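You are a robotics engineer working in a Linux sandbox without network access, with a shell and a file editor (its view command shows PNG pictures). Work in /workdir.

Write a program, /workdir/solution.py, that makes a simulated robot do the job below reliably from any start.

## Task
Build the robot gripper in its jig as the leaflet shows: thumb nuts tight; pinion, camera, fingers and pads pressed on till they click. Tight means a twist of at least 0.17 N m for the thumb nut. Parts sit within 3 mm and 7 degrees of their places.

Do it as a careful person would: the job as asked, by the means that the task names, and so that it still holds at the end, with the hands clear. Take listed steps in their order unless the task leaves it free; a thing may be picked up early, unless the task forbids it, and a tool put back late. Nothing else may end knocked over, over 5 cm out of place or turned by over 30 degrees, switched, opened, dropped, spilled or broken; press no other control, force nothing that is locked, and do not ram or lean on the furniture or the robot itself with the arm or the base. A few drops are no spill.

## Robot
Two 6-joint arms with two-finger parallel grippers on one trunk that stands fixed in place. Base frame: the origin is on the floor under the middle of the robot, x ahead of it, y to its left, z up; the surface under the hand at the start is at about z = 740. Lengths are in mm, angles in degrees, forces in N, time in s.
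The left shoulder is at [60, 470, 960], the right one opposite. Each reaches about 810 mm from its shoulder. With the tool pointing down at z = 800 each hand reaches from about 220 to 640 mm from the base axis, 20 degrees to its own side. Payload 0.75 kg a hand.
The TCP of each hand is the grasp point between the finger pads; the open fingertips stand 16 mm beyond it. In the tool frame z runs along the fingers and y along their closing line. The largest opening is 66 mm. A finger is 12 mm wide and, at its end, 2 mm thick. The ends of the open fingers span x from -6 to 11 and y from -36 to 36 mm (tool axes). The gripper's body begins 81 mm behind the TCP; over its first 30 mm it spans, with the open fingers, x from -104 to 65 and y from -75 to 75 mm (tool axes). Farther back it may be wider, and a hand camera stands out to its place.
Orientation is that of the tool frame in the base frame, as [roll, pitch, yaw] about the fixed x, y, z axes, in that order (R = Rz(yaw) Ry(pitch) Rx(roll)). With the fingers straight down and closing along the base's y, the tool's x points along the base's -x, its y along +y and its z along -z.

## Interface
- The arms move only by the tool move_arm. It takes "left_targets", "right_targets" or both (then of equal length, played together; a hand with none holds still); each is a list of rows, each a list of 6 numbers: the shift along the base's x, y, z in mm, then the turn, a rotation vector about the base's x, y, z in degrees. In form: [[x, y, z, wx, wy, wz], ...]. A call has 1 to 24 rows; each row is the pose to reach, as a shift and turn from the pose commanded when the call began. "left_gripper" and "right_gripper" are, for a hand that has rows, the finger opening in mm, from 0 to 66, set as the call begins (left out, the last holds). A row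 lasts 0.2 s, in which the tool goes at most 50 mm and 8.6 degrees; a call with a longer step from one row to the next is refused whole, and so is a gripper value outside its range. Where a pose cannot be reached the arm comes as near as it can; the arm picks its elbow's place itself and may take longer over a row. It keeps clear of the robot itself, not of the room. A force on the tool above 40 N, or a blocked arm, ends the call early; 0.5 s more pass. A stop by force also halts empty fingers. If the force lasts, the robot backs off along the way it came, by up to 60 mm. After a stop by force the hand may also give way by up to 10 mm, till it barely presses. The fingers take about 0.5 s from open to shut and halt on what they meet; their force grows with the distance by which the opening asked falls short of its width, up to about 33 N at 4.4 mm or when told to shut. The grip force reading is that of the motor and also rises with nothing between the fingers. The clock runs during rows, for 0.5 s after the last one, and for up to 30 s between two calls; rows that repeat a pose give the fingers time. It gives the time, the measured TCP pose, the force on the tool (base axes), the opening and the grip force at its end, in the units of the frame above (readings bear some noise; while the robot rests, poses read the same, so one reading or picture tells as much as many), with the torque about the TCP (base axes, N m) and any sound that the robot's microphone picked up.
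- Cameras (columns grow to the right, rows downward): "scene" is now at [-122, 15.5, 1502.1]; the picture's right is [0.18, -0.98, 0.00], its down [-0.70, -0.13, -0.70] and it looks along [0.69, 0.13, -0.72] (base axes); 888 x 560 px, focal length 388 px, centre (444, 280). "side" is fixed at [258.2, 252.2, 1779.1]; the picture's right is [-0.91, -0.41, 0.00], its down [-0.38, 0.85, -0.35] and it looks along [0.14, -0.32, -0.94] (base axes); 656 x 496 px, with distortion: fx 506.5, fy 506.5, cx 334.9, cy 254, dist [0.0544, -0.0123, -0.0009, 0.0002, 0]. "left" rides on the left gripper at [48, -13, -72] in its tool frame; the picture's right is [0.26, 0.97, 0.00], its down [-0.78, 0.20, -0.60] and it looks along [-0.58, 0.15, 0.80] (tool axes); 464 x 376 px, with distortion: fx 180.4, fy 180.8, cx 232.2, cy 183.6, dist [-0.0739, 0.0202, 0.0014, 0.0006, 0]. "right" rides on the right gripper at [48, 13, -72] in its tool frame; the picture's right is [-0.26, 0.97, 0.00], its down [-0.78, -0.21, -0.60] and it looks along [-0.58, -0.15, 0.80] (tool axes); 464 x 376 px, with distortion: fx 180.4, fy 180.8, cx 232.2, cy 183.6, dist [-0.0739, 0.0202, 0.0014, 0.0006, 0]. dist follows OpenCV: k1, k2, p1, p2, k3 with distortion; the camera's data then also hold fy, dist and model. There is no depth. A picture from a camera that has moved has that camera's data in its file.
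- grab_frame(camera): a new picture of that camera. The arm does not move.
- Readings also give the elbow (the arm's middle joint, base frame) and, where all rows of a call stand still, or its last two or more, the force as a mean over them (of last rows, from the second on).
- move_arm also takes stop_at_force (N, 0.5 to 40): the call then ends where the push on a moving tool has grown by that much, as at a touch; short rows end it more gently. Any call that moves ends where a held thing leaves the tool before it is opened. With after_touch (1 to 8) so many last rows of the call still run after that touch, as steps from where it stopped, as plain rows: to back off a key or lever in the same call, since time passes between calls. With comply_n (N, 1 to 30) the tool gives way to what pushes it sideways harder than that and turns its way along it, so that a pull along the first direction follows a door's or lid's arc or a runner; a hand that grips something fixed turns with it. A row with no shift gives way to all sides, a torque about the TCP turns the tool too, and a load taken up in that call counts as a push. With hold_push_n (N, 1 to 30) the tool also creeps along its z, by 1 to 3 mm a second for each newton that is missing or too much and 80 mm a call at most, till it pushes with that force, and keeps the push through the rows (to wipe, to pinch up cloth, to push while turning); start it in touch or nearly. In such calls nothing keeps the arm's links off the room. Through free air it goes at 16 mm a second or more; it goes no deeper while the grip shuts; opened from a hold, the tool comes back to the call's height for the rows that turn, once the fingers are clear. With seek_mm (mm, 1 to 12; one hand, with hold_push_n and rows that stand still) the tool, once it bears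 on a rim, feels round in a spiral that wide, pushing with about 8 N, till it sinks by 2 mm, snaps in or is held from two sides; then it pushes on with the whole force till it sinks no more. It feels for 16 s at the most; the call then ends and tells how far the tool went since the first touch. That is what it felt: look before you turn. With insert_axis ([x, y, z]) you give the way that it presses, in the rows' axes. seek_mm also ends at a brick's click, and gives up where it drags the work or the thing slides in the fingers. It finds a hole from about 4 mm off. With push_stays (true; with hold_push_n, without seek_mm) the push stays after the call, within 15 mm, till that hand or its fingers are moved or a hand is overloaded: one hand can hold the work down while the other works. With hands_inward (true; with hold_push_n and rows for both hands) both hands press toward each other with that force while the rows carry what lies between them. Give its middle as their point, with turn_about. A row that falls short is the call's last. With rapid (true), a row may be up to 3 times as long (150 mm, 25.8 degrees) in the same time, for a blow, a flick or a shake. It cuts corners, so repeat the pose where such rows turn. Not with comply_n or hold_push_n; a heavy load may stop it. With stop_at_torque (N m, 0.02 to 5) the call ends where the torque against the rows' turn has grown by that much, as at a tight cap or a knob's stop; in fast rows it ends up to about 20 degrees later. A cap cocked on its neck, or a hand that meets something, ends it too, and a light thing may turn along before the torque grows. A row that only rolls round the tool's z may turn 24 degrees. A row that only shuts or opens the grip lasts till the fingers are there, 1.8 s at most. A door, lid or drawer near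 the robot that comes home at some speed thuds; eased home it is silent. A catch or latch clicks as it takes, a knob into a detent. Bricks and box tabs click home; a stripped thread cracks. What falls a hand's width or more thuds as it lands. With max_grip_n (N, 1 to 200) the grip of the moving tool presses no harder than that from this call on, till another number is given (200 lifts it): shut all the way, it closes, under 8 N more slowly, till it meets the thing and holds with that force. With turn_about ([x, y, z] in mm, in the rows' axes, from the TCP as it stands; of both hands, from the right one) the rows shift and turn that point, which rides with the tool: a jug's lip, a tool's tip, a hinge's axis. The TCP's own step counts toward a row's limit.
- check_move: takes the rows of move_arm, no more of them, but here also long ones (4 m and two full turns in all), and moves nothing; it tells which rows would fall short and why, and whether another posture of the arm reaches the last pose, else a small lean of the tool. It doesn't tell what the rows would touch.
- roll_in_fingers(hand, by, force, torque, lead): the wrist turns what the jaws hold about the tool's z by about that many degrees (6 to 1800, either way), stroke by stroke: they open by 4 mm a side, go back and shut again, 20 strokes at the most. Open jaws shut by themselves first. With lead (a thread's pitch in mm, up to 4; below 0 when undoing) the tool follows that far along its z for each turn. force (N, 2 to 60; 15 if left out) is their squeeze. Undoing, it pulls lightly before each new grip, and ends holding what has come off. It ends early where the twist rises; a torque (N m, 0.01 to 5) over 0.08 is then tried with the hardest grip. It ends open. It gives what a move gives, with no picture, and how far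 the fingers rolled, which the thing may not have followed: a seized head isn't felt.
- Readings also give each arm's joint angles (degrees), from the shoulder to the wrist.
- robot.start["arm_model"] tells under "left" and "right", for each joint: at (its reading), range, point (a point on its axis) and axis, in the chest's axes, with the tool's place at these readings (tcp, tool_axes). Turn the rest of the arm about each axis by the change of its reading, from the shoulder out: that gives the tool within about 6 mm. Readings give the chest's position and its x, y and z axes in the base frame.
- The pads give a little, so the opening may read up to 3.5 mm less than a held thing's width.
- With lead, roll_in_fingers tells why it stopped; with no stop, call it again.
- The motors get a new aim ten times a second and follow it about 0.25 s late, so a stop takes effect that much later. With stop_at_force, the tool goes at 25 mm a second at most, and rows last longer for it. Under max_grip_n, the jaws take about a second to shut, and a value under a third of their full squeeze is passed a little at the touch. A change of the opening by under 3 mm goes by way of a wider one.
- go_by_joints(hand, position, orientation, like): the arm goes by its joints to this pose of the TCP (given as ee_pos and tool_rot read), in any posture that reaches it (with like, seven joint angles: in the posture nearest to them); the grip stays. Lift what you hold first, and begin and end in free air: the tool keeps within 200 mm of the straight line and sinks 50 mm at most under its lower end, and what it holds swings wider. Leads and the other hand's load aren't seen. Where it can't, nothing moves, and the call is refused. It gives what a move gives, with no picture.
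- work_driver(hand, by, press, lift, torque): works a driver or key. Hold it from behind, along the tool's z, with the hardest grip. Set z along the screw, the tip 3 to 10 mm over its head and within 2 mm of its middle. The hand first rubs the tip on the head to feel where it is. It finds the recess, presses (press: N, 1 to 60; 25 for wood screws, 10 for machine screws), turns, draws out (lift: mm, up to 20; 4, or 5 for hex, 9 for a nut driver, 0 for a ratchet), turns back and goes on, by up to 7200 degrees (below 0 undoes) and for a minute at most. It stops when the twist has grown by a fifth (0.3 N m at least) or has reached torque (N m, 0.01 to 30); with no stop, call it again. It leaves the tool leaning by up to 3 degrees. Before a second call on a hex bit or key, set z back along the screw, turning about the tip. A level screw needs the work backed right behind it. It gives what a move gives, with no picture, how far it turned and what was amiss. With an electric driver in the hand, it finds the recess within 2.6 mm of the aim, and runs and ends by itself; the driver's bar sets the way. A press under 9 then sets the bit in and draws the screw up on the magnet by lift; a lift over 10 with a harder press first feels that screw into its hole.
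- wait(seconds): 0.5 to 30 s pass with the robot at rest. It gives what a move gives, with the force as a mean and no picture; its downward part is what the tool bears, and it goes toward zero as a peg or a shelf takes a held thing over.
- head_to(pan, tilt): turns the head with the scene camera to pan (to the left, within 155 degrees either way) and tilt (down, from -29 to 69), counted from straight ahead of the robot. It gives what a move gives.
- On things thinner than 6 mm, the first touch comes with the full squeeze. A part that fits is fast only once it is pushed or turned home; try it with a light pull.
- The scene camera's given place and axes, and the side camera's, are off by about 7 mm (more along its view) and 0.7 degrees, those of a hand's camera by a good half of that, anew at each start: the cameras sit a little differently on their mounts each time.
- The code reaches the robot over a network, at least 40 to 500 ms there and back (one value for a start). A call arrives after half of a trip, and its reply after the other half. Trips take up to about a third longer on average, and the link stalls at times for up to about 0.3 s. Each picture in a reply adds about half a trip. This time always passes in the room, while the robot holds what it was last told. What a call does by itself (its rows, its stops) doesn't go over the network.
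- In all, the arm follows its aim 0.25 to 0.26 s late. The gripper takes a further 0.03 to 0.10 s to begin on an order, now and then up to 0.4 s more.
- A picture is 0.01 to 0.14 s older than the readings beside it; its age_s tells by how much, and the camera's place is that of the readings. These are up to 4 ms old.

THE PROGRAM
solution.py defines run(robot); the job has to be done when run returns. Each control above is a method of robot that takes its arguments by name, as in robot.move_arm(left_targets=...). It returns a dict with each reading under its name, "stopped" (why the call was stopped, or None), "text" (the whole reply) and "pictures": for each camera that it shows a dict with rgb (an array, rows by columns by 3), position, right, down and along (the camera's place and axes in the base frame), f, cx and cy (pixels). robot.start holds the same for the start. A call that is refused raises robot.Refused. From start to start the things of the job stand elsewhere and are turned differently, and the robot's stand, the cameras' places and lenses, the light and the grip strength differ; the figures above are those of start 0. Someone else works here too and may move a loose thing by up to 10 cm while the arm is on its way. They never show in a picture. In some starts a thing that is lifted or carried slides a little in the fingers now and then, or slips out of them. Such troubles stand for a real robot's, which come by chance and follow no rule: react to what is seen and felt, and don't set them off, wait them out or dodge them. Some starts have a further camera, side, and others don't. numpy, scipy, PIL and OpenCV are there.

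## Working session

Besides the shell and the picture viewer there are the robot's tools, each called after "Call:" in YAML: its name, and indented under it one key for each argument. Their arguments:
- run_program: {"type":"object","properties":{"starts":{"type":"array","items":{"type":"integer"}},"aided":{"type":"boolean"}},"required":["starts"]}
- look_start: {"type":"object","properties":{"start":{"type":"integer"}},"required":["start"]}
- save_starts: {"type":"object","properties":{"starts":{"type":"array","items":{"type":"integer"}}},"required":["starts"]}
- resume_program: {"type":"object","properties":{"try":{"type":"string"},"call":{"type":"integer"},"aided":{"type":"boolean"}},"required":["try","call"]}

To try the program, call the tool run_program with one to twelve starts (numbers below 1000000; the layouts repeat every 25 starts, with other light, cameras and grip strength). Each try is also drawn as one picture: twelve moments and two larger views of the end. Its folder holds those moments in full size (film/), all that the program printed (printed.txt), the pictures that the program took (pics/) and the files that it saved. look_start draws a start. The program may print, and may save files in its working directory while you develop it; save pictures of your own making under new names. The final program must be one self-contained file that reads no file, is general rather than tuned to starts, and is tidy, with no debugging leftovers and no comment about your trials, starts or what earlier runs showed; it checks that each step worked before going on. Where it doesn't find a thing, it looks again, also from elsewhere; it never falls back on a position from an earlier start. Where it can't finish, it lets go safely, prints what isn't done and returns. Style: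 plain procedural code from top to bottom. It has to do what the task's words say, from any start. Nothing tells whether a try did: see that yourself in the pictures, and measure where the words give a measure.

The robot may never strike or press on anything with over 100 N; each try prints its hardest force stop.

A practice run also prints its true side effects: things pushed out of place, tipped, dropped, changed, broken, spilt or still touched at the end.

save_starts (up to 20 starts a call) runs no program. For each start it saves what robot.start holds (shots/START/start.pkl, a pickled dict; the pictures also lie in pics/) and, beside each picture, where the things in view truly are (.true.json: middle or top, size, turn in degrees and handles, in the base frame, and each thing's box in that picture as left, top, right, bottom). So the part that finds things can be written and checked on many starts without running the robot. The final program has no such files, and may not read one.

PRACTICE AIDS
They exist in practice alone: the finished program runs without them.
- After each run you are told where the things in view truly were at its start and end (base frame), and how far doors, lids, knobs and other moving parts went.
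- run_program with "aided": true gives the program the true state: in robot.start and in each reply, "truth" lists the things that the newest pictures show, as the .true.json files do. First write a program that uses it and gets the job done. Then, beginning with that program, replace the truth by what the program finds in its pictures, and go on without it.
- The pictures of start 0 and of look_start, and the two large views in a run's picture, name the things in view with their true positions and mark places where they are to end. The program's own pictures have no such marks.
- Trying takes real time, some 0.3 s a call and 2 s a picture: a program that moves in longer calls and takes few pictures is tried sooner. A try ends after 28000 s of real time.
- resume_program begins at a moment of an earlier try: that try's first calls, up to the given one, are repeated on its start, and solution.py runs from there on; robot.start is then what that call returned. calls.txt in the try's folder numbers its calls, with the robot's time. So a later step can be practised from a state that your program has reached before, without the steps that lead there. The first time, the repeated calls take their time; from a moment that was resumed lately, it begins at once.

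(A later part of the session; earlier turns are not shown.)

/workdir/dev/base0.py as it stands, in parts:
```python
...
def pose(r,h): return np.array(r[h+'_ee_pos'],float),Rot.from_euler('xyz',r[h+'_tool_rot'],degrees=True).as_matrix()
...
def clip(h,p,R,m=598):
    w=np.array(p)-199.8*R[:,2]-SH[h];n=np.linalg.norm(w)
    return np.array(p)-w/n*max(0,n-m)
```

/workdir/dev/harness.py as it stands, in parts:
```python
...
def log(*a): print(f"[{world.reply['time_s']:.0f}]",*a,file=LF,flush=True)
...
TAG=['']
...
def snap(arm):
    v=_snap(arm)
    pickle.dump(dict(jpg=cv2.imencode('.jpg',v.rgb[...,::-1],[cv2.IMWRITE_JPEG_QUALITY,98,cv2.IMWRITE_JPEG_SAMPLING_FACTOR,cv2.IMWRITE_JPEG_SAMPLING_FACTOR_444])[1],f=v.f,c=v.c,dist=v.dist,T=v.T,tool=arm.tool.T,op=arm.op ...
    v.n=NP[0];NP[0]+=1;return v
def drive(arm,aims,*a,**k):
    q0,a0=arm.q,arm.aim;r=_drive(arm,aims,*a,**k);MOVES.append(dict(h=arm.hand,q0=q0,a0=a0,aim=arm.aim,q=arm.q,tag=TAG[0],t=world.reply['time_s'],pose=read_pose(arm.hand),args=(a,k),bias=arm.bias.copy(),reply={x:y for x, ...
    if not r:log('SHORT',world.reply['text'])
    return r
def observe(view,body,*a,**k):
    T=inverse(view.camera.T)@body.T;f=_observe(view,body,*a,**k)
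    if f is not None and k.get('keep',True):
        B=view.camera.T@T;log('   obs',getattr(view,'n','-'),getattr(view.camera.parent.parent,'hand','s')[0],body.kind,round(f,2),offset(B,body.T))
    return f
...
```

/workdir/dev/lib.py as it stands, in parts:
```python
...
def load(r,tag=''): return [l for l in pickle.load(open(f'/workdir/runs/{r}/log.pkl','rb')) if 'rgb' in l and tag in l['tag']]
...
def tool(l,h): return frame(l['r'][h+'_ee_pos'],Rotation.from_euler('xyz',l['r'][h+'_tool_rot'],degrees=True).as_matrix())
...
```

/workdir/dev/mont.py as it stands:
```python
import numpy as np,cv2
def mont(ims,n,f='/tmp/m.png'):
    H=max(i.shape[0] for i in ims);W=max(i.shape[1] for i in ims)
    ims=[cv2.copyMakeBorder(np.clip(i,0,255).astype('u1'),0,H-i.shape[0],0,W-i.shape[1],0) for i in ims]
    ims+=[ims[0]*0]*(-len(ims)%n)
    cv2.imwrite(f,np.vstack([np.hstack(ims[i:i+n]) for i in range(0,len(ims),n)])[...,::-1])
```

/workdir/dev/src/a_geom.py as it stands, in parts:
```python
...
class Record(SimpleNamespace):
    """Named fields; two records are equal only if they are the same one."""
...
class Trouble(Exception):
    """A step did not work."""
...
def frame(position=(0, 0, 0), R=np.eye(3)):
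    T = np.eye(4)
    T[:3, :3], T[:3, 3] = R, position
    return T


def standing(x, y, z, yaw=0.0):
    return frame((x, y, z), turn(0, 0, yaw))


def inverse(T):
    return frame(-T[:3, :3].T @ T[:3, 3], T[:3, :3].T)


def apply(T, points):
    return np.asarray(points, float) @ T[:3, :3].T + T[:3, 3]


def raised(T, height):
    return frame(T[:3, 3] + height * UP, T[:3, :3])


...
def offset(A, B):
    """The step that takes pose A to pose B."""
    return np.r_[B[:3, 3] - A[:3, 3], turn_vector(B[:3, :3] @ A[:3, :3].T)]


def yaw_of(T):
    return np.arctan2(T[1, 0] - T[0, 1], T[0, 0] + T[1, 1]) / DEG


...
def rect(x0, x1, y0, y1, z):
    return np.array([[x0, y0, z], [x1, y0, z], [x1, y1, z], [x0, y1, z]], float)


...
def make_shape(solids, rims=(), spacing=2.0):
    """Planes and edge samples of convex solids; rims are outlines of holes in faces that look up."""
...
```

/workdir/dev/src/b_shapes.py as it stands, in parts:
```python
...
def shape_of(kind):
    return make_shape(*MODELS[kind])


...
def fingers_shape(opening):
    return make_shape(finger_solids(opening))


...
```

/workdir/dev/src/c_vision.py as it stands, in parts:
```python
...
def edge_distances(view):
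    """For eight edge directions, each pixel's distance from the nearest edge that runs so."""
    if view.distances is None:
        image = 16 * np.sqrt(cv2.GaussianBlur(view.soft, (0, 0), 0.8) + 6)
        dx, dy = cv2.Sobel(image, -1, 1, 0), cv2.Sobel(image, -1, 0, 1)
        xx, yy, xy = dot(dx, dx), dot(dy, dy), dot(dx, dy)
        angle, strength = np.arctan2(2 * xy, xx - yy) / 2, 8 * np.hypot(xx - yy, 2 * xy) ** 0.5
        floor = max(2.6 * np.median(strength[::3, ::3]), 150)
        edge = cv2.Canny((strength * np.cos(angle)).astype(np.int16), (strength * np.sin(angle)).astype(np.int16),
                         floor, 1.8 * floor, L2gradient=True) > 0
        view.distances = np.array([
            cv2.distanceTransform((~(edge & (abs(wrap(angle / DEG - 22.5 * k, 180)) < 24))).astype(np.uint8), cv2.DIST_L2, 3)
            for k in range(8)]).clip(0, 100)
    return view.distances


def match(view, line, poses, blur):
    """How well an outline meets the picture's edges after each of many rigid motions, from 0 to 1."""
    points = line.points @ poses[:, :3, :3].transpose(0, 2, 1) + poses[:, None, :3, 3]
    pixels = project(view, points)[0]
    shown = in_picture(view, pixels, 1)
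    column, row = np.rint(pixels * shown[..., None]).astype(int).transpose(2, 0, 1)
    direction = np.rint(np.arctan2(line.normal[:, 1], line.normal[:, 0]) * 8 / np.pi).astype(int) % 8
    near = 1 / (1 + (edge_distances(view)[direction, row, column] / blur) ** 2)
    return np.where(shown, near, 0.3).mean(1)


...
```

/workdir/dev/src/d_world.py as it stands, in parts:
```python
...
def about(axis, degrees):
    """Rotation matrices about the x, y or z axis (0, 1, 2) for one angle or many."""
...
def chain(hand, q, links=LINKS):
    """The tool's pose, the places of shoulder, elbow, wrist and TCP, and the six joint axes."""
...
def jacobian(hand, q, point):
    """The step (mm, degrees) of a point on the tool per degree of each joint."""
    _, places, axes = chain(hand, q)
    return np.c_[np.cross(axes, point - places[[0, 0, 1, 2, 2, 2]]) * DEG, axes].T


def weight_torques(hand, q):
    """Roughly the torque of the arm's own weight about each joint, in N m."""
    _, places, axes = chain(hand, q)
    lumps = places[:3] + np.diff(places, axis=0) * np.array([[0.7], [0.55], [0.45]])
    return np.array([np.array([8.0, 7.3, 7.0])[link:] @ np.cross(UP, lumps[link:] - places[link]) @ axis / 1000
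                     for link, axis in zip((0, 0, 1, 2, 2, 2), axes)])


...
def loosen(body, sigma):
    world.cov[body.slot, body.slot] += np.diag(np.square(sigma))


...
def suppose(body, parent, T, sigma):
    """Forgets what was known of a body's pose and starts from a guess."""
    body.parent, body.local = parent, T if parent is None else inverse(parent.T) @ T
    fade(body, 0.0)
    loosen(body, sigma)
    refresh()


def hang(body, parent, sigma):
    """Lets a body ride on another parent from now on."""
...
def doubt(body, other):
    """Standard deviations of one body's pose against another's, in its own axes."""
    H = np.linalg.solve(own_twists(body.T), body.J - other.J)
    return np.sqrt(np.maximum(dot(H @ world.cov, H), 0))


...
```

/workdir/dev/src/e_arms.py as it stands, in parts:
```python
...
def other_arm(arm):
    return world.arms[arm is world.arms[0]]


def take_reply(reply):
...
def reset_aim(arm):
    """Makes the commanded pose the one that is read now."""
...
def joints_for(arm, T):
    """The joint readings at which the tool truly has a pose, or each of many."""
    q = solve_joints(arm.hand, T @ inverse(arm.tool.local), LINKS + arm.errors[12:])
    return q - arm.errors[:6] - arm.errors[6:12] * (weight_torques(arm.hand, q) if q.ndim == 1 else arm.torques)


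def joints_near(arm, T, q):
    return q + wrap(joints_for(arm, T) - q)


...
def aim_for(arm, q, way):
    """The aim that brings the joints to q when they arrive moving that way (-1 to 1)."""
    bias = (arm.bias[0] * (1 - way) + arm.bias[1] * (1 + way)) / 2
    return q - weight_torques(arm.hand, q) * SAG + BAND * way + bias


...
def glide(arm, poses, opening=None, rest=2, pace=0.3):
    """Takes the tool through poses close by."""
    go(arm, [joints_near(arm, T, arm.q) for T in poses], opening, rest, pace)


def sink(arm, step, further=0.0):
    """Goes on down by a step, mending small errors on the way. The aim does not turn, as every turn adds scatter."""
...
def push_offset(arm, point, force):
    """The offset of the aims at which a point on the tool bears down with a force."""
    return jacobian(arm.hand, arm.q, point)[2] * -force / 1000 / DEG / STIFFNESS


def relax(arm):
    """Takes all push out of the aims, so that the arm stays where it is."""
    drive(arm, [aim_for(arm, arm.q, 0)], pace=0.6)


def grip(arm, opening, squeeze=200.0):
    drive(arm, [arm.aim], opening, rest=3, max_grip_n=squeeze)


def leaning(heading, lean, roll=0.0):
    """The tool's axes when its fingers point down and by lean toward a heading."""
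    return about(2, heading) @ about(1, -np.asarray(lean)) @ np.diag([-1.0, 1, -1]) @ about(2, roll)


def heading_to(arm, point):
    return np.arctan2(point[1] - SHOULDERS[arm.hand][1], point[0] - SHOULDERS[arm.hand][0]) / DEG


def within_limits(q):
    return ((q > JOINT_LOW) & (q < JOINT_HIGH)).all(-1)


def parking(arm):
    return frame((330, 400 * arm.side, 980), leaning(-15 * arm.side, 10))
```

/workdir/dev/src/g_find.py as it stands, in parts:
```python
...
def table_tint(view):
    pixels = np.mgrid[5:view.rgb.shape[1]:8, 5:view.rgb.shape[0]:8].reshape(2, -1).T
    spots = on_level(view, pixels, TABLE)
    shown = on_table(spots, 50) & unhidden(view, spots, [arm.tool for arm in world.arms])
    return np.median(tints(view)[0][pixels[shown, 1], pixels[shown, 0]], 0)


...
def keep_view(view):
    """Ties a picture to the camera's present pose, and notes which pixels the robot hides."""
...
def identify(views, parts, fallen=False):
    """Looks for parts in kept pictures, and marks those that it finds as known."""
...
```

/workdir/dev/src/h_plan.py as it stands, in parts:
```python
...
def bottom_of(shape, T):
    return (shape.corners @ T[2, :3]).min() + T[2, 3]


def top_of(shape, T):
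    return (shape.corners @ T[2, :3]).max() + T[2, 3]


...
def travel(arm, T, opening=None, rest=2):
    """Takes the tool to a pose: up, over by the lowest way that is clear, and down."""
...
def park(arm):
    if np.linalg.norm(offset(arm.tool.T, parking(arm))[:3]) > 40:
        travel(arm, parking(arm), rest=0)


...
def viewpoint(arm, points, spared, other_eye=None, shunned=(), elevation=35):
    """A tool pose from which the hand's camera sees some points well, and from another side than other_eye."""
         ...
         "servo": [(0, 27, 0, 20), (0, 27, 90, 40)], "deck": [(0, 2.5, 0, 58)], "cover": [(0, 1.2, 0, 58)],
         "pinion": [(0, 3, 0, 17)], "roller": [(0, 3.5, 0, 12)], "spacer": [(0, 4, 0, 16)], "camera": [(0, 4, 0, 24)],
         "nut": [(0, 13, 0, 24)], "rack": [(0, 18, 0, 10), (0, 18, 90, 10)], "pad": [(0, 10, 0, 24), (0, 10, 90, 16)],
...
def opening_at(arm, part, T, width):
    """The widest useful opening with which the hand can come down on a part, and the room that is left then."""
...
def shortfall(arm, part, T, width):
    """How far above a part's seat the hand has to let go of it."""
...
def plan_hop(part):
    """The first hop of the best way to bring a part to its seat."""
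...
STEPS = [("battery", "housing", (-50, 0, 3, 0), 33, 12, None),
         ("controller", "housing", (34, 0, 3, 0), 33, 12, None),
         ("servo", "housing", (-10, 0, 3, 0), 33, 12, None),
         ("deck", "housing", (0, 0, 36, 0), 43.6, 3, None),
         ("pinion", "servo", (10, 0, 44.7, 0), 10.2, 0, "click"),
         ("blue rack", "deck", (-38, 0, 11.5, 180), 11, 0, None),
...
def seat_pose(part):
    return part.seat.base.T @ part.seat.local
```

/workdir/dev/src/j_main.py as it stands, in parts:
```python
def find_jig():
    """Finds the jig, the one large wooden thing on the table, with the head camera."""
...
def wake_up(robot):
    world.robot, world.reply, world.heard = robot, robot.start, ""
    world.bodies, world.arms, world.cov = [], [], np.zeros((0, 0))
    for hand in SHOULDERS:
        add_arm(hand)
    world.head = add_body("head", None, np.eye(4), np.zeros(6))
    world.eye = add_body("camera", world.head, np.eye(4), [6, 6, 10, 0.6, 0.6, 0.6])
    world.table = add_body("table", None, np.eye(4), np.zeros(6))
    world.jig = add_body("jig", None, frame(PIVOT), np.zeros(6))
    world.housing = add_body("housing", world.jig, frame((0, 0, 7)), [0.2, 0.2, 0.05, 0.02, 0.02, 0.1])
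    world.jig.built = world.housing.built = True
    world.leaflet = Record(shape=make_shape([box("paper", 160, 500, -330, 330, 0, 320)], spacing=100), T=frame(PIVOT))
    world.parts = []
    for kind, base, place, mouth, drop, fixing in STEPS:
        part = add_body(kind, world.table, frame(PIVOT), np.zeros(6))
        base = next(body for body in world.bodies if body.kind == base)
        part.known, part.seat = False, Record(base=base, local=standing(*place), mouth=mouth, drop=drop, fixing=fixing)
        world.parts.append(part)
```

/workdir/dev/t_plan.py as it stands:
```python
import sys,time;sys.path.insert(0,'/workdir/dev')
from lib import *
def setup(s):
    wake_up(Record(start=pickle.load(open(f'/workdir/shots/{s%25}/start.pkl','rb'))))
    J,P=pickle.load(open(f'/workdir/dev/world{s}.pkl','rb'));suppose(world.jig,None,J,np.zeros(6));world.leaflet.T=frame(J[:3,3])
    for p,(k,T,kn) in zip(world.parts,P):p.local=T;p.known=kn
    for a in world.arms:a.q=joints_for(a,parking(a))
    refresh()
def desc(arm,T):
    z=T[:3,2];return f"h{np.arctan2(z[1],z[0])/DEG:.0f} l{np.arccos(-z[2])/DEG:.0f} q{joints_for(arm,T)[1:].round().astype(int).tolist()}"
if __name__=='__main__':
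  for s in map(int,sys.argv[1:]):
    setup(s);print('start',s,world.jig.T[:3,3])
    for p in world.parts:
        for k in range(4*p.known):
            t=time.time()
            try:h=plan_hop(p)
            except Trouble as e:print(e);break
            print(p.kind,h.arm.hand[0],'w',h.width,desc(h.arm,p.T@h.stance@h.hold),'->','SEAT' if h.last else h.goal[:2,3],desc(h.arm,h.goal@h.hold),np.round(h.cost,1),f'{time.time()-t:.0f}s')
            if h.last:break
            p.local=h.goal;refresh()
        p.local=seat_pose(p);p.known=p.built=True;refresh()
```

```bash
cd /workdir && python - <<'EOF'
f='/workdir/dev/src/j_main.py';s=open(f).read()
s=s.replace('''    world.leaflet = Record(shape=make_shape([box("paper", 160, 500, -330, 330, 0, 320)], spacing=100), T=frame(PIVOT))
''','''    easel = np.vstack([rect(175, 500, -330, 330, 0), rect(325, 500, -330, 330, 280)])
    world.leaflet = Record(shape=make_shape([("paper", easel, 0.0)], spacing=100), T=frame(PIVOT))
''')
s+='''

def calibrate(arm):
    """Learns the arm's errors by looking at the jig from many sides."""
    centre = world.jig.T[:3, 3]
    heading = heading_to(arm, centre)
    for swing, lean, roll, back, height in ((0, 25, 0, 70, 150), (-45, 45, 0, 50, 140), (0, 40, 90, 20, 150),
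                                            (30, 45, 170, 10, 150), (45, 45, 0, 50, 140), (0, 15, 0, 130, 130)):
        T = frame(centre + about(2, heading + swing / 2) @ [-back, 0, height], leaning(heading + swing, lean, roll))
        if within_limits(joints_for(arm, T)):
            go(arm, [joints_for(arm, T)], 66, rest=3)
            view = snap(arm)
            observe(view, world.housing)
            observe(view, world.jig)
    arm.camera.tint = table_tint(view)
    park(arm)


def get_ready(robot):
    wake_up(robot)
    for arm in world.arms:
        reset_aim(arm)
        look(arm, arm.tool)
        go(arm, [joints_for(arm, parking(arm))], 30, 3)
        look(arm, arm.tool)
    find_jig()
    for arm in world.arms:
        calibrate(arm)
    survey(world.parts)
'''
open(f,'w').write(s)
f='/workdir/dev/src/h_plan.py';s=open(f).read()
s=s.replace('"roller": [(0, 3.5, 0, 12)]','"roller": [(2, 4.5, 0, 12)]')
open(f,'w').write(s)
f='/workdir/dev/src/c_vision.py';s=open(f).read()
s=s.replace("for k in range(8)]).clip(0, 100)","for k in range(8)]).clip(0, 100).astype(np.float16)").replace("(edge_distances(view)[direction, row, column] / blur)","(edge_distances(view)[direction, row, column] / np.float32(blur))")
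open(f,'w').write(s)
EOF
cat > dev/src/i_work.py <<'EOF'
# ---------------------------------------------------------------- looking for parts

def look(arm, *bodies):
    view = snap(arm)
    return [observe(view, body) or 0.0 for body in bodies]


def survey(parts):
    """Looks over the table with both hands."""
    views = []
    for arm in world.arms:
        for ahead, aside in ((-245, 90), (-245, 240), (-245, 390), (-115, 400), (-115, 270), (-115, 140),
                             (10, 150), (10, 280), (10, 410)):
            spot = world.jig.T[:3, 3] + [ahead, aside * arm.side, 120]
            poses = [frame(spot, leaning(0, lean)) for lean in (-10, 0, 10, 20, 30, 40)]
            for T in [T for T in poses if within_limits(joints_for(arm, T))][:1]:
                travel(arm, T, 66)
                view = snap(arm)
                observe(view, world.jig)
                views.append(keep_view(view))
        park(arm)
    identify(views, parts)


def inspect(part):
    """Looks at a part closely from two sides; tells whether it is there, or near there."""
    points = apply(part.T, part.shape.corners[::3])
    for arm in sorted(world.arms, key=lambda arm: -arm.side * part.T[1, 3]):
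        views = []
        park(other_arm(arm))
        for elevation in (60, 42):
            T = viewpoint(arm, points, [part], views[0].T[:3, 3] if views else None, elevation=elevation)
            if T is not None:
                travel(arm, T, 66)
                views.append(keep_view(snap(arm)))
        if views:
            identify(views, [part])
            return part.known
    return False


# ---------------------------------------------------------------- taking and setting down

def lower(arm, wanted, point, across, tilt=1.2):
    """Brings a point on the tool down to where it is when the tool has the wanted pose."""
    for _ in range(7):
        step = offset(arm.tool.T @ frame(point), wanted @ frame(point))
        aside = np.linalg.norm(step[:2])
        if aside < across and abs(step[2]) < 1.0 and np.linalg.norm(step[3:]) < tilt:
            break
        if step[2] < -1.0 and aside < across - step[2] / 4 and np.linalg.norm(step[3:]) < tilt:
            sink(arm, step[:3])
        else:
            glide(arm, [raised(wanted, 14), raised(wanted, 6)])


def pick(part, hop):
    arm = hop.arm
    up = abs(part.T[2, :3] @ hop.stance[:3, :3])
    suppose(part, world.table, part.T @ hop.stance, np.r_[2 - 1.6 * up, 0.3 + 2 * up] * spin_mask(part))
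    opening = opening_at(arm, part, part.T @ hop.hold, hop.width)[0]
    above = top_of(part.shape, part.T) - bottom_of(fingers_shape(opening), part.T @ hop.hold)
    park(other_arm(arm))
    travel(arm, raised(part.T @ hop.hold, above + 25), opening)
    fits = look(arm, part)
    for height in [above + 8] + [8] * int(above > 14):
        glide(arm, [raised(part.T @ hop.hold, height)])
        fits += look(arm, part)
        if max(fits[-2:]) < 0.45:
            raise Trouble(f"the {part.kind} is not where it was")
    lower(arm, part.T @ hop.hold, TIP, 1.2)
    log('  pick miss', offset(arm.tool.T, part.T @ hop.hold))
    grip(arm, 0)
    log('  opening', arm.opening, hop.width)
    if abs(arm.opening - hop.width + 1.2) > 3:
        grip(arm, opening)
        raise Trouble(f"the {part.kind} was not gripped")
    hang(part, arm.tool, np.array([0.6, 0.6, 0.3, 1, 1, 1]) * spin_mask(part))
    part.local[1, 3] -= (part.local @ hop.hold)[1, 3]
    arm.held = part
    glide(arm, [raised(arm.tool.T, 20)])
    if look(arm, part)[0] < 0.45:
        log('  NOT SEEN IN HAND')
    log('  in hand', offset(part.T, arm.tool.T @ inverse(hop.hold)), arm.opening)


def spin_mask(part):
    """Leaves out the turn of a round part about its own axis."""
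    return np.array([1, 1, 1, 1, 1, SYMMETRY.get(part.kind) != 0])


def let_go(arm, spare):
    part, width = arm.held, arm.opening + 1
    relax(arm)
    hang(part, world.table, np.array([0.7, 0.7, 0.7, 1.5, 1.5, 1.5]) * spin_mask(part))
    arm.held = None
    grip(arm, width + spare)
    glide(arm, [raised(arm.tool.T, top_of(part.shape, part.T) - bottom_of(arm.tool.shape, arm.tool.T) + 15)])


def put_down(part, hop):
    arm = hop.arm
    travel(arm, raised(hop.goal, 25) @ inverse(part.local))
    look(arm, part)
    glide(arm, [raised(hop.goal, 6) @ inverse(part.local)])
    for _ in range(4):
        height = part.T[2, 3]
        sink(arm, min(hop.goal[2, 3] - height - 1, -2.5) * UP)
        log('  put', offset(part.T, hop.goal))
        if part.T[2, 3] < hop.goal[2, 3] + 0.5 or height - part.T[2, 3] < 0.6:
            break
    let_go(arm, opening_at(arm, part, arm.tool.T, hop.width)[0] - hop.width)
    look(arm, part)
    log('  left at', offset(part.T, hop.goal))


# ---------------------------------------------------------------- fitting a part

def post_watcher(arm, part):
    """Sends the other hand to where its camera sees the part and its seat from a second side."""
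    watcher, poses = other_arm(arm), [over_seat(part, height) for height in (0, part.seat.mouth, part.seat.mouth + 35)]
    shunned = [Record(shape=body.shape, T=T @ inverse(part.local), halo=0.6) for T in poses for body in (arm.tool, arm.palm)]
    low = part.shape.probes[part.shape.probes[:, 2] < 13]
    T = viewpoint(watcher, apply(raised(poses[1], 4), low[::len(low) // 20 + 1]), [part, arm.tool, arm.palm],
                  apply(poses[1] @ inverse(part.local), arm.camera.local[:3, 3]), shunned)
    if T is not None:
        travel(watcher, T, 66)
    return [watcher, arm] if T is not None else [arm]


def over_seat(part, height):
    return seat_pose(part) @ frame(height * UP)


def watch(arms, part):
    fits = [look(arm, *dict.fromkeys([world.housing, part.seat.base, part]))[-1] for arm in arms]
    return max(fits)


def radial(arm, step):
    return np.r_[about(2, -arm.q[0]) @ step[:3], step[3:]]


def engage(arm, part, eyes):
    """Lowers a part until it has entered its guide."""
    mouth = part.seat.mouth
    for attempt in range(10):
        glide(arm, [over_seat(part, mouth + height) @ inverse(part.local) for height in (20, 12)])
        loosen(part, np.array([0.1, 0.1, 0.1, 0.5, 0.5, 0.3]) * spin_mask(part))
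        loosen(world.housing, [0.1, 0.1, 0, 0, 0, 0.05])
        step = offset(part.T, over_seat(part, mouth + 5))
        log('  e12', radial(arm, step))
        sink(arm, step[:3])
        watch(eyes, part)
        step = offset(part.T, over_seat(part, mouth))
        log('  e5', radial(arm, step), 'doubt', doubt(part, part.seat.base))
        if np.linalg.norm(step[:2]) > 1.2 or np.linalg.norm(step[3:]) > 1.5:
            continue
        sink(arm, step[:3], 6)
        step = offset(part.T, over_seat(part, mouth))
        log('  land', radial(arm, step), world.reply[arm.hand + '_force'])
        if step[2] < 2.5:
            sink(arm, -6 * UP)
            step = offset(part.T, over_seat(part, mouth))
            log('  more', radial(arm, step), world.reply[arm.hand + '_force'])
        if step[2] > 2.5:
            return
        watch(eyes, part)
    raise Trouble(f"the {part.kind} did not find its place")


def bear_down(arm, point, depth, force):
    """Lowers the tool by some depth and then presses with a force."""
    way = np.clip((joints_near(arm, raised(arm.tool.T, -3), arm.q) - arm.q) / 0.04, -1, 1)
    aim = aim_for(arm, joints_near(arm, raised(arm.tool.T, -depth), arm.q), way)
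    drive(arm, [aim, aim + push_offset(arm, point, force)][depth == 0:], rest=2, pace=0.12)


def height_of(part):
    return (inverse(seat_pose(part)) @ part.T)[2, 3]


def fit(part, hop):
    arm, seat = hop.arm, part.seat
    seat.local = inverse(seat.base.T) @ hop.goal
    travel(arm, over_seat(part, seat.mouth + 28) @ inverse(part.local))
    eyes = post_watcher(arm, part)
    watch(eyes, part)
    engage(arm, part, eyes)
    short = min(shortfall(arm, part, seat_pose(part) @ inverse(part.local), hop.width), seat.drop)
    world.heard = ""
    for force in (0.5, 2, 5) + (10, 15, 20, 26) * (seat.fixing == "click"):
        bear_down(arm, part.T[:3, 3], max(height_of(part) - short, 0) * (force < 6), force)
        log('  bear', force, radial(arm, offset(part.T, seat_pose(part))), world.reply[arm.hand + '_force'], 'click' in world.heard)
        if "click" in world.heard or (seat.fixing is None and height_of(part) < short + 0.8):
            break
    loosen(part, np.array([0.5, 0.5, 0.5, 2, 2, 1]) * spin_mask(part))
    watch(eyes, part)
    log('  held at', offset(part.T, seat_pose(part)))
    let_go(arm, 5)
    suppose(part, seat.base, seat_pose(part), np.array([0.6, 0.6, 2, 1.5, 1.5, 1.5]) * spin_mask(part))
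    fit = watch(eyes, part)
    log('SEATED', part.kind, round(fit, 2), offset(np.eye(4), inverse(seat_pose(part)) @ part.T))
    part.built = True
    park(other_arm(arm))


def build_in(part):
    if not (part.known and inspect(part)):
        survey([other for other in world.parts if not other.built])
    log('PART', part.kind, part.known, round(part.score, 2), part.T[:3, 3], round(yaw_of(part.T)))
    while not part.built:
        hop = plan_hop(part)
        hop.local = inverse(part.seat.base.T) @ hop.goal
        log(' hop', hop.arm.hand, hop.width, 'lean', round(np.arccos(-hop.hold[2, 2]) / DEG), hop.last, joints_for(hop.arm, hop.goal @ hop.hold).round())
        try:
            pick(part, hop)
        except Trouble as trouble:
            log('TROUBLE', trouble)
            inspect(part)
            continue
        if hop.last:
            hop.goal = part.seat.base.T @ hop.local
            fit(part, hop)
        else:
            put_down(part, hop)


EOF
cat >> dev/harness.py <<'EOF'
class Counted:
    def __init__(s,robot,n=0):s.r=robot;s.n=n;s.start=robot.start;s.Refused=robot.Refused
    def __getattr__(s,k):
        def f(**a):
            s.n+=1;r=getattr(s.r,k)(**a)
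            if k!='grab_frame':
                for l in r['text'].split('\n'):
                    if any(w in l.lower() for w in('sound','heard','click','thud','crack','micro','slip','left the')):log('SOUND',l[:200])
            if 'truth' in r:world.truth=r['truth']
            return r
        return f
def checkpoint(name):
    d={k:v for k,v in vars(world).items() if k!='robot'};d['reply']={k:v for k,v in d['reply'].items() if k!='pictures'}
    sh={b:b.shape for b in world.bodies}
    for b in sh:b.shape=None
    pickle.dump((world.robot.n,d),open(f'cp_{name}.pkl','wb'));log('CHECKPOINT',name,'call',world.robot.n)
    for b in sh:b.shape=sh[b]
def restore(robot,path):
    n,d=pickle.load(open(glob.glob('/workdir/runs/'+path)[0],'rb'));vars(world).update(d);world.robot=Counted(robot,n)
    for b in world.bodies:b.shape=shape_of(b.kind) if b.kind in MODELS else None
    for p,(kind,base,place,mouth,drop,fixing) in zip(world.parts,STEPS):
        if not p.built:vars(p.seat).update(local=standing(*place),mouth=mouth,drop=drop,fixing=fixing)
    take_reply(dict(d['reply'],text=''))
def said(name):
    return [(t['name'],t['centre'],t.get('yaw')) for t in getattr(world,'truth',[]) if name in t['name']]
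EOF
cat > solution.py <<'EOF'
import sys
sys.path.insert(0,'/workdir/dev')
from harness import *
@guarded
def run(robot):
    get_ready(Counted(robot))
    log([(p.kind,round(p.score,2)) if p.known else p.kind+' MISSING' for p in world.parts])
    for k,part in enumerate(world.parts[:3]):
        checkpoint(k);TAG[0]=part.kind
        build_in(part)
    checkpoint(3)
EOF
python dev/t_plan.py 2 0 5 9 13 18 | grep -E "^no|^start|roller|cover"
```

```text
start 2 [548.75 -67.17 740.03]
controller l w 14 h-12 l0 q[30, 104, 0, 46, 138] -> [340.  80.] h0 l0 q[39, 86, 0, 55, 95] [0.  0.4 0.5 2.8] 0s
controller r w 14 h30 l16 q[57, 53, -11, 58, -139] -> SEAT h-0 l16 q[55, 54, -12, 59, -133] [0.2 2.6] 0s
roller r w 12 h-39 l28 q[40, 97, -39, 49, -67] -> SEAT h-0 l28 q[58, 47, -23, 56, -125] [0.5 3.1] 1s
roller r w 12 h180 l16 q[51, 68, 11, 73, -144] -> SEAT h10 l16 q[55, 50, -10, 62, 38] [0.2 2. ] 1s
no grip brings the cover to its place
start 0 [555.89 -59.61 739.94]
controller l w 14 h0 l4 q[52, 60, 3, 65, 140] -> [440.  40.] h-120 l4 q[57, 52, -4, 71, -105] [0.  0.3 0.6 2.7] 0s
controller r w 14 h60 l20 q[57, 53, 3, 50, -9] -> SEAT h1 l20 q[56, 52, -15, 57, 48] [0.2 2.6] 0s
roller r w 12 h120 l32 q[48, 81, 38, 60, 63] -> SEAT h1 l32 q[59, 47, -28, 53, -123] [0.6 3.4] 1s
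no grip brings the cover to its place
start 5 [555.55  44.61 740.01]
controller l w 14 h-175 l44 q[48, 83, -22, 89, -24] -> SEAT h1 l44 q[64, 47, 47, 51, 101] [1.2 7. ] 0s
roller r w 12 h-10 l4 q[57, 56, -3, 65, -133] -> [380. -80.] h0 l4 q[44, 82, -4, 52, -125] [0.  0.4 1.4 4.4] 1s
roller l w 12 h-90 l40 q[54, 72, -51, 31, -103] -> SEAT h1 l40 q[59, 50, 40, 50, 110] [1.  4.5] 1s
roller r w 12 h-41 l36 q[53, 72, -41, 63, -66] -> SEAT h31 l36 q[60, 47, -18, 40, -150] [0.8 4.4] 1s
no grip brings the cover to its place
no grip brings the blue finger to its place
start 9 [551.47 -68.26 740.  ]
controller r w 38 h53 l32 q[60, 51, -16, 39, -152] -> SEAT h90 l32 q[55, 60, 35, 55, 99] [1. 4.] 0s
roller r w 12 h70 l28 q[36, 104, 47, 34, 82] -> SEAT h-0 l28 q[58, 47, -23, 56, -126] [0.5 3.3] 1s
roller r w 12 h-89 l16 q[41, 90, -15, 60, 133] -> SEAT h10 l16 q[55, 49, -10, 63, 37] [0.2 2.2] 1s
no grip brings the cover to its place
start 13 [556.24  30.22 740.05]
controller l w 14 h91 l0 q[29, 106, 0, 45, 120] -> [340. 120.] h0 l0 q[34, 96, 0, 50, 98] [0.  0.4 1.6 7.8] 0s
controller r w 14 h30 l44 q[55, 67, -54, 36, -97] -> SEAT h-0 l44 q[65, 45, -46, 51, -103] [1.2 7.6] 0s
roller l w 12 h-70 l40 q[60, 60, -33, 26, -133] -> SEAT h-0 l40 q[62, 44, 38, 52, 113] [1.3 5.7] 1s
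roller l w 12 h-60 l36 q[60, 57, -5, 27, 8] -> SEAT h-0 l36 q[55, 55, 36, 51, -70] [1.1 3.1] 1s
no grip brings the cover to its place
start 18 [555.76  34.55 740.07]
controller l w 14 h14 l48 q[34, 117, 86, 42, 40] -> SEAT h0 l48 q[65, 46, 53, 50, 96] [1.4 8.1] 0s
roller l w 12 h-110 l40 q[54, 72, -51, 49, -79] -> SEAT h0 l40 q[61, 46, 39, 51, 112] [1.  5.1] 1s
roller r w 12 h-10 l36 q[35, 113, -72, 31, -60] -> SEAT h30 l36 q[58, 51, -19, 39, -148] [0.8 4. ] 0s
cover l w 58 h-74 l40 q[59, 63, -48, 53, -81] -> SEAT h-90 l40 q[59, 47, -41, 58, -103] [1.1 3.5] 0s
```

Call:
run_program:
  starts: [2]
  aided: true

```text
start 2: the program ran to its end; ended at 1220 s after 714 calls; force stops 0; side effects: none; picture: runs/020_start2/film.png
truly, at the start (base frame, mm): servo motor middle [414.0, 158.0, 767.0], turned -106.0 degrees; motor controller middle [397.0, 218.0, 760.0], turned -85.0 degrees; battery pack middle [346.0, 275.0, 760.0], turned -74.0 degrees; guide deck middle [522.0, 162.0, 751.0], turned -87.0 degrees; slotted cover middle [660.0, 248.0, 748.0], turned -108.0 degrees; orange rack bar middle [316.0, -204.0, 757.0], turned -62.0 degrees; steel roller middle [417.0, -122.0, 745.0], turned -59.0 degrees; cover spacer middle [634.0, -319.0, 746.0], turned -77.0 degrees; blue rack bar middle [453.0, -366.0, 757.0], turned -111.0 degrees; steel roller middle [453.0, -212.0, 745.0], turned -79.0 degrees; cover spacer middle [510.0, -418.0, 746.0], turned -115.0 degrees; brass pinion middle [562.0, 316.0, 745.0], turned -110.0 degrees; thumb nut middle [667.0, -127.0, 751.0], turned -58.0 degrees; thumb nut middle [557.0, -254.0, 751.0], turned -67.0 degrees; palm camera middle [619.0, -220.0, 749.0], turned -106.0 degrees; orange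 finger middle [579.0, -385.0, 770.0], turned -92.0 degrees
truly, at the end (base frame, mm): servo motor middle [414.0, 158.0, 767.0], turned -106.0 degrees; motor controller middle [397.0, 218.0, 760.0], turned -85.0 degrees; battery pack middle [368.0, 14.0, 760.0], turned -38.0 degrees; guide deck middle [522.0, 162.0, 751.0], turned -87.0 degrees; slotted cover middle [660.0, 248.0, 748.0], turned -108.0 degrees; orange rack bar middle [316.0, -204.0, 757.0], turned -62.0 degrees; steel roller middle [417.0, -122.0, 745.0], turned -59.0 degrees; cover spacer middle [634.0, -319.0, 746.0], turned -77.0 degrees; blue rack bar middle [453.0, -366.0, 757.0], turned -111.0 degrees; steel roller middle [453.0, -212.0, 745.0], turned -79.0 degrees; cover spacer middle [510.0, -418.0, 746.0], turned -115.0 degrees; brass pinion middle [562.0, 316.0, 745.0], turned -110.0 degrees; thumb nut middle [667.0, -127.0, 751.0], turned -58.0 degrees; thumb nut middle [557.0, -254.0, 751.0], turned -67.0 degrees; palm camera middle [619.0, -220.0, 749.0], turned -106.0 degrees; orange finger middle [579.0, -385.0, 770.0], turned -92.0 degrees
  File "/workdir/dev/src/i_work.py", line 226, in build_in
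    put_down(part, hop)
    ~~~~~~~~^^^^^^^^^^^
  File "/workdir/dev/src/i_work.py", line 103, in put_down
    travel(arm, raised(hop.goal, 25) @ inverse(part.local))
    ~~~~~~^^^^^^^^^^^^^^^^^^^^^^^^^^^^^^^^^^^^^^^^^^^^^^^^^
  File "/workdir/dev/src/h_plan.py", line 43, in travel
    return go(arm, [end] + [joints_for(arm, T)] * int(level > T[2, 3]), opening, rest, 0.8)
  File "/workdir/dev/src/e_arms.py", line 154, in go
    raise Trouble(f"the {arm.hand} arm was stopped on its way")
lib.Trouble: the left arm was stopped on its way
```

```bash
cd /workdir && grep -v "   obs" runs/020*/log.txt | cut -c1-400 | head -90
```

```text
[103] [('battery', np.float64(0.83)), ('controller', np.float64(0.83)), ('servo', np.float64(0.73)), ('deck', np.float64(0.82)), ('pinion', np.float64(0.76)), ('blue rack', np.float64(0.74)), ('orange rack', np.float64(0.75)), ('spacer', np.float64(0.84)), ('spacer', np.float64(0.81)), ('roller', np.float64(0.59)), ('roller', np.float64(0.54)), ('cover', np.float64(0.7)), ('palm camera', np.float6
[103] CHECKPOINT 0 call 68
[135] PART battery True 0.85 [342.16 274.14 740.54] 106
[135]  hop left 18 lean 0 False [-54.  33.  98.   2.  49.  18.]
[152]   pick miss [-0.79 -0.45  0.37 -0.14 -0.12  0.1 ]
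[153]   opening 16.9 18
[155]   in hand [ 0.67  0.48 -0.54  0.19  0.04 -0.1 ] 16.9
[166]   put [-0.28  1.09 -2.57  0.17  0.17 -0.17]
[167]   put [-1.18  1.77 -2.44  0.33  0.4  -0.17]
[172]   left at [-0.18  0.78 -1.53 -0.28 -0.01 -0.16]
[172]  hop left 18 lean 0 False [-62.  50.  64.   2.  65.  11.]
[179]   pick miss [-0.15  0.7   0.93 -0.36 -0.1  -0.48]
[181]   opening 16.9 18
[183]   in hand [-0.06  0.1  -0.9   0.45 -0.06 -0.07] 16.9
[189]   put [-2.53 -1.77 -0.75  0.   -0.04 -0.21]
[191]   put [-2.9  -1.26 -0.64  0.17  0.02 -0.23]
[195]   left at [-2.82 -1.61 -0.78 -0.27  0.23 -0.04]
[195]  hop left 32 lean 12 False [-66.  57.  51.   3.  59.  -9.]
[221]   pick miss [ 0.8  -1.1   2.39 -0.31 -0.39  0.31]
[223]   opening 31.0 32
[225]   in hand [-1.02 -0.32 -2.9  -0.01 -0.12 -0.31] 31.0
[234]   put [-1.5   2.61 -0.66  0.49  0.08 -0.11]
[235]   put [-2.37  4.04 -0.74  0.84  0.26 -0.12]
[240]   left at [-2.71  4.44 -0.72  0.01  0.04  0.09]
[240]  hop left 32 lean 12 False [-53.  28. 109.  -1.  31.   6.]
[261]   pick miss [-0.37 -1.01  0.44 -0.38 -0.23  0.18]
[262]   opening 31.0 32
[264]   in hand [-0.12  0.51 -1.24  0.44 -0.19 -0.12] 31.0
[271]   put [ 0.9  -1.37 -1.06 -0.18 -0.07  0.09]
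[273]   put [ 0.64 -1.03 -0.97 -0.1  -0.01  0.09]
[278]   left at [ 0.6  -1.15 -0.8  -0.14  0.17 -0.14]
[278]  hop left 18 lean 0 False [-55.  45.  75.   2.  59.  18.]
[296]   pick miss [ 0.13 -1.06 -0.81  0.37  0.22  0.08]
[298]   opening 16.9 18
[300]   in hand [ 0.06 -0.07  0.36  0.03 -0.1   0.42] 16.9
[309]   put [ 1.92 -1.39 -0.41 -0.08 -0.09 -0.28]
[313]   left at [ 1.01 -0.14 -0.87 -0.2   0.09 -0.39]
[313]  hop left 18 lean 0 False [-62.  49.  66.   2.  64. 115.]
[321]   pick miss [ 0.38 -0.39  0.53  0.1   0.17  0.07]
[323]   opening 16.9 18
[325]   in hand [-0.12  0.87 -0.76 -0.03 -0.5  -0.32] 16.9
[334]   put [-0.42 -0.69 -0.62 -0.05  0.09 -0.3 ]
[335]   put [-0.85  0.04 -0.6   0.13  0.23 -0.28]
[340]   left at [-0.93  1.15 -1.14  0.94  0.24 -0.45]
[340]  hop left 18 lean 4 False [-51.  56.  52.   0.  67.  21.]
[354]   pick miss [ 0.23 -0.24 -0.08  0.08  0.08 -0.13]
[356]   opening 16.9 18
[358]   in hand [-0.3  -0.27  0.37 -0.74  0.1  -0.21] 16.9
[367]   put [-0.03 -1.3  -0.71 -0.14 -0.03 -0.08]
[368]   put [-0.43 -0.7  -0.5  -0.01  0.08 -0.08]
[373]   left at [-0.36 -0.61 -0.88 -0.2  -0.28  0.4 ]
[373]  hop left 18 lean 4 False [-61.  52.  62.  -1.  69. 133.]
[396]   pick miss [ 1.1  -1.91  2.74 -0.47 -0.34  0.01]
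[398]   opening 16.9 18
[400]   in hand [-0.61  1.97 -2.97  0.36  0.06 -0.14] 16.9
[409]   put [ 0.38  1.37 -4.44  0.07  0.07 -0.2 ]
[410]   put [-0.75  2.36 -3.64  0.36  0.23 -0.24]
[412]   put [-1.11  3.03 -3.35  0.49  0.31 -0.25]
[416]   left at [-0.88  2.29 -2.73 -0.02  0.08 -0.54]
[416]  hop left 18 lean 12 False [-57.  56.  54.  -2.  59.  17.]
[440]   pick miss [ 0.96 -0.48  0.14 -0.4   0.02  0.04]
[441]   opening 16.9 18
[443]   in hand [-1.36  0.87  0.31  1.   -0.36  0.2 ] 16.9
[450]   put [ 0.46 -0.02 -1.21 -0.26 -0.12  0.12]
[452]   put [-0.76  1.22 -0.99  0.08  0.11  0.07]
[456]   left at [-0.18  0.82 -0.83 -0.28  0.52 -0.28]
[456]  hop left 18 lean 12 False [-65.  57.  51.  -0.  59.   9.]
[472]   pick miss [ 0.14 -0.17  0.3  -0.25  0.02  0.2 ]
[474]   opening 16.9 18
[476]   in hand [ 0.26  0.36 -0.18  0.14 -0.76  0.16] 16.9
[482]   put [-1.99 -0.5  -1.02  0.14  0.04  0.04]
[483]   put [-2.24  0.08 -0.92  0.25  0.09  0.03]
[488]   left at [-2.56 -0.01 -0.71 -0.01  0.29 -0.3 ]
[488]  hop left 18 lean 12 False [-49.  34.  97. -13.  52. 108.]
[500]   pick miss [-0.6  -0.89 -0.46 -0.    0.18  0.15]
[502]   opening 16.9 18
[504]   in hand [ 0.02  1.02  0.35 -0.33 -0.88  0.29] 16.9
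[512]   put [-0.25 -0.04 -0.62  0.07  0.06 -0.27]
[513]   put [-0.34  0.27 -0.63  0.19  0.02 -0.41]
[518]   left at [ 0.    0.54 -0.71 -0.02  0.04 -0.99]
[518]  hop left 18 lean 0 False [-55.  45.  75.   2.  59.  18.]
[525]   pick miss [-0.26  0.72  0.11 -0.34 -0.12 -0.22]
[527]   opening 16.9 18
[529]   in hand [-0.13 -0.03 -0.51  0.09 -0.38 -0.69] 16.9
[537]   put [ 0.02 -0.04 -0.59 -0.02  0.02 -0.16]
[538]   put [-0.25  0.34 -0.59  0.1   0.09 -0.17]
[542]   left at [-0.07  0.11 -0.76 -0.13  0.04  0.19]
[542]  hop left 18 lean 0 False [-62.  49.  66.   2.  64. 115.]
[563]   pick miss [-0.52  1.89 -5.02  0.19  0.13 -0.19]
[565]   opening 16.9 18
```

```bash
cd /workdir && grep -E "SHORT|SOUND|TROUBLE|NOT SEEN|cpu" runs/020*/log.txt | cut -c1-600 | head; grep -c MISSING runs/020*/log.txt; awk '/^\[(19[5-9]|2[01][0-9]|22[0-5])\]/' runs/020*/log.txt | grep obs; python -c "
import sys;sys.path.insert(0,'dev')
from lib import *
M=pickle.load(open(glob.glob('runs/020*/moves.pkl')[0],'rb'))
for m in M:
    if 200<m['t']<224 or 548<m['t']<566:print(round(m['t']),about(2,-round(m['q'][0]/2)*2)@m['pose'][:3,3],m['q']-m['aim'],m['bias'][:,1:3].ravel(),m['args'])
print(M[-1]['q0'],M[-1]['q'],M[-2]['q0'])
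"
```

```text
[1121] TROUBLE the battery is not where it was
[1217] SOUND stopped in row 12 (left hand): the held thing left the tool; the commanded pose is now the measured one
[1220] SHORT time_s: 1220.4
[1220] cpu 90
0
[195]    obs 42 l battery 0.85 [-0.01  0.52 -0.04  0.46 -0.15 -0.16]
[204]    obs 43 l battery 0.93 [-0.02 -0.73 -0.21 -0.24  0.15 -0.16]
[206]    obs 44 l battery 0.92 [-0.15 -0.11 -0.18  0.02  0.07 -0.03]
[225]    obs 45 l battery 0.87 [0.34 0.29 0.33 0.09 0.51 0.14]
204 [172.45 274.65 820.2 ] [-0.16  0.34  0.07  0.06  0.23 -0.2 ] [-0.  0. -0.  0.] ((44, 2, 0.8), {})
206 [171.39 276.73 802.8 ] [-0.13 -0.14  1.01  0.18 -0.38 -0.1 ] [ 0.02 -0.01  0.04 -0.02] ((None, 2, 0.3), {})
209 [170.76 276.29 777.1 ] [ 0.05  0.52  0.72  0.29  0.12 -0.22] [ 0.23 -0.09  0.4  -0.07] ((), {'rest': 2, 'pace': 0.06})
211 [172.27 276.06 785.9 ] [-0.03  0.19  0.19  0.25  0.11 -0.39] [ 0.22 -0.09  0.38 -0.06] ((None, 2, 0.3), {})
213 [170.1 276.  776.2] [-0.05  0.7   0.38  0.28  0.2  -0.42] [ 0.16 -0.13  0.27 -0.13] ((), {'rest': 2, 'pace': 0.06})
215 [172.53 275.54 786.7 ] [-0.03  0.2   0.34  0.07  0.01 -0.16] [ 0.15 -0.12  0.26 -0.12] ((None, 2, 0.3), {})
217 [170.82 276.02 780.3 ] [-0.18  0.18  0.7   0.09  0.14 -0.24] [ 0.13 -0.19  0.23 -0.25] ((), {'rest': 2, 'pace': 0.06})
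219 [173.74 275.97 787.7 ] [ 0.02  0.47 -0.22  0.08  0.51  0.03] [ 0.13 -0.19  0.22 -0.24] ((None, 2, 0.3), {})
221 [171.91 276.05 779.4 ] [-0.13  0.67 -0.1   0.06  0.52  0.02] [0.02 0.01 0.04 0.1 ] ((), {'rest': 2, 'pace': 0.06})
223 [172.74 275.88 779.2 ] [-0.11  0.71 -0.15 -0.09  0.32  0.01] [0.02 0.01 0.04 0.1 ] ((0,), {'rest': 3, 'max_grip_n': 200.0})
550 [169.53 327.25 783.9 ] [ 0.06  0.06  0.22 -0.02  0.14  0.17] [ 0.14 -0.03  0.04 -0.  ] ((), {'rest': 2, 'pace': 0.06})
552 [168.26 326.69 779.3 ] [ 0.19  0.32  0.34 -0.03  0.15  0.08] [ 0.14 -0.03  0.04 -0.  ] ((), {'rest': 2, 'pace': 0.06})
554 [169.94 326.96 789.2 ] [ 0.08  0.03  0.31 -0.13  0.03  0.25] [ 0.14 -0.03  0.04 -0.  ] ((None, 2, 0.3), {})
556 [169.62 326.69 780.4 ] [ 0.18  0.14  0.49 -0.12 -0.11  0.03] [ 0.24 -0.15  0.22 -0.21] ((), {'rest': 2, 'pace': 0.06})
559 [170.14 326.56 787.3 ] [ 0.03  0.21  0.24 -0.11  0.14 -0.28] [ 0.23 -0.14  0.21 -0.2 ] ((None, 2, 0.3), {})
560 [169.42 326.59 781.1 ] [-0.06  0.28  0.34 -0.06  0.26 -0.3 ] [ 0.2  -0.15  0.15 -0.22] ((), {'rest': 2, 'pace': 0.06})
563 [172.47 325.86 787.2 ] [-0.07  0.48 -0.13 -0.04 -0.05 -0.25] [ 0.19 -0.15  0.15 -0.21] ((None, 2, 0.3), {})
565 [171.41 326.26 786.6 ] [-0.05  0.54 -0.11  0.01  0.17 -0.25] [ 0.07 -0.01 -0.05  0.03] ((0,), {'rest': 3, 'max_grip_n': 200.0})
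[-62.    47.14  65.06   2.53  67.28  99.58] [-54.7   51.48  56.25   2.58  71.88  48.17] [-61.9   49.01  65.6    2.37  64.79  99.9 ]
```

```bash
cd /workdir && python -c "
import sys;sys.path.insert(0,'dev')
from lib import *
M=pickle.load(open(glob.glob('runs/020*/moves.pkl')[0],'rb'))
def tau(m):
    h=m['h'];r=m['reply'];J=jacobian(h,m['q'],m['pose'][:3,3]);return -(J[:3].T@r[h+'_force']/1000/DEG+J[3:].T@r[h+'_ft_torque'])
def dev(m):
    a=m['q']+tau(m)/STIFFNESS-weight_torques(m['h'],m['q'])*SAG
    o=offset(chain(m['h'],m['aim'])[0],chain(m['h'],a)[0]);R=about(2,-m['q'][0]);return np.r_[R@o[:3],R@o[3:]],a-m['aim']
for m in M:
    if 200<m['t']<224:
        o=offset(chain(m['h'],m['a0'])[0],chain(m['h'],m['aim'])[0]);print(round(m['t']),about(2,-m['q'][0])@o[:3],'tau/k',tau(m)/STIFFNESS,'dev',dev(m)[1])
S=[(dev(a)[1],dev(b)[1],tau(a)/STIFFNESS,tau(b)/STIFFNESS) for a,b in zip(M,M[1:]) if b['args'][1].get('pace')==.06 and b['reply']['left_opening']>24 and abs(b['reply']['left_opening']-31)>.3]
S=np.array(S);print(len(S));print('dev sd',S[:,0].std(0),'change sd',(S[:,1]-S[:,0]).std(0),(S[:,1]-S[:,0]).mean(0));print('tau before',S[:,2].mean(0),S[:,2].std(0),'after',S[:,3].mean(0),S[:,3].std(0))
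E=[]
for b in M:
    if b['args'][1].get('pace')==.06 and b['reply']['left_opening']>24 and abs(b['reply']['left_opening']-31)>.3:
        R=about(2,-b['q'][0]);c=R@offset(chain(b['h'],b['a0'])[0],chain(b['h'],b['aim'])[0])[:3];d=R@offset(chain(b['h'],b['q0'])[0],chain(b['h'],b['q'])[0])[:3];E.append(np.r_[c,d-c,b['q'][2]])
E=np.array(E)
for lo,hi in((40,56),(56,70),(70,130)):
    e=E[(E[:,6]>lo)&(E[:,6]<hi)];print(lo,len(e),e[:,3:6].mean(0),e[:,3:6].std(0))
"
```

```text
204 [ -9.33   1.34 -34.46] tau/k [-0.07  0.93  0.37  0.16  0.38  0.24] dev [-0.23  0.02 -0.02  0.09  0.63  0.04]
206 [  0.59   1.36 -17.34] tau/k [-0.18  1.17  0.52  0.06  0.68 -0.01] dev [-0.31 -0.23  1.07  0.1   0.32 -0.11]
209 [  1.67  -2.41 -21.01] tau/k [ 0.49 -0.69 -1.16 -0.18 -4.98 -0.24] dev [ 0.54 -1.45 -0.89 -0.01 -4.83 -0.46]
211 [-2.44  0.62  3.3 ] tau/k [-0.6   1.28  0.54  0.08  0.71  0.2 ] dev [-0.63  0.21  0.28  0.2   0.85 -0.19]
213 [ 0.82  0.04 -4.11] tau/k [ 0.81 -0.97 -1.29 -0.02 -5.18  0.23] dev [ 0.77 -1.54 -1.36  0.13 -4.95 -0.2 ]
215 [-0.15 -0.03  5.55] tau/k [-0.21  1.19  0.5  -0.01  0.61 -0.15] dev [-0.24  0.12  0.39 -0.07  0.65 -0.31]
217 [ 0.8   1.96 -4.89] tau/k [ 0.33 -0.04 -0.46 -0.08 -2.44 -0.04] dev [ 0.15 -1.13 -0.2  -0.13 -2.28 -0.28]
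219 [-0.07 -1.95  5.76] tau/k [ 0.28  1.23  0.47  0.1   0.42 -0.17] dev [ 0.31  0.42 -0.2   0.04  0.95 -0.15]
221 [-0.41  1.68 -5.89] tau/k [ 0.61  0.13 -0.49 -0.08 -2.7  -0.24] dev [ 0.48 -0.48 -1.05 -0.15 -2.15 -0.21]
223 [0. 0. 0.] tau/k [ 0.17  0.33 -0.44  0.04 -2.38  0.14] dev [ 0.07 -0.23 -1.04 -0.19 -2.03  0.16]
72
dev sd [0.36 0.4  0.46 0.16 0.94 0.31] change sd [0.47 0.58 0.57 0.11 1.75 0.22] [ 0.02 -0.39 -0.16 -0.01 -1.1   0.03]
tau before [-0.01  1.09  0.38  0.    0.19  0.05] [0.37 0.38 0.29 0.08 0.96 0.25] after [ 0.03  0.71  0.04  0.01 -0.93  0.07] [0.42 0.57 0.49 0.08 1.66 0.22]
40 28 [-1.17 -0.39 -1.1 ] [0.97 1.53 1.6 ]
56 21 [-1.4  -0.19 -0.95] [1.   1.63 1.86]
70 23 [-0.55  0.01 -0.36] [0.74 1.29 1.25]
```

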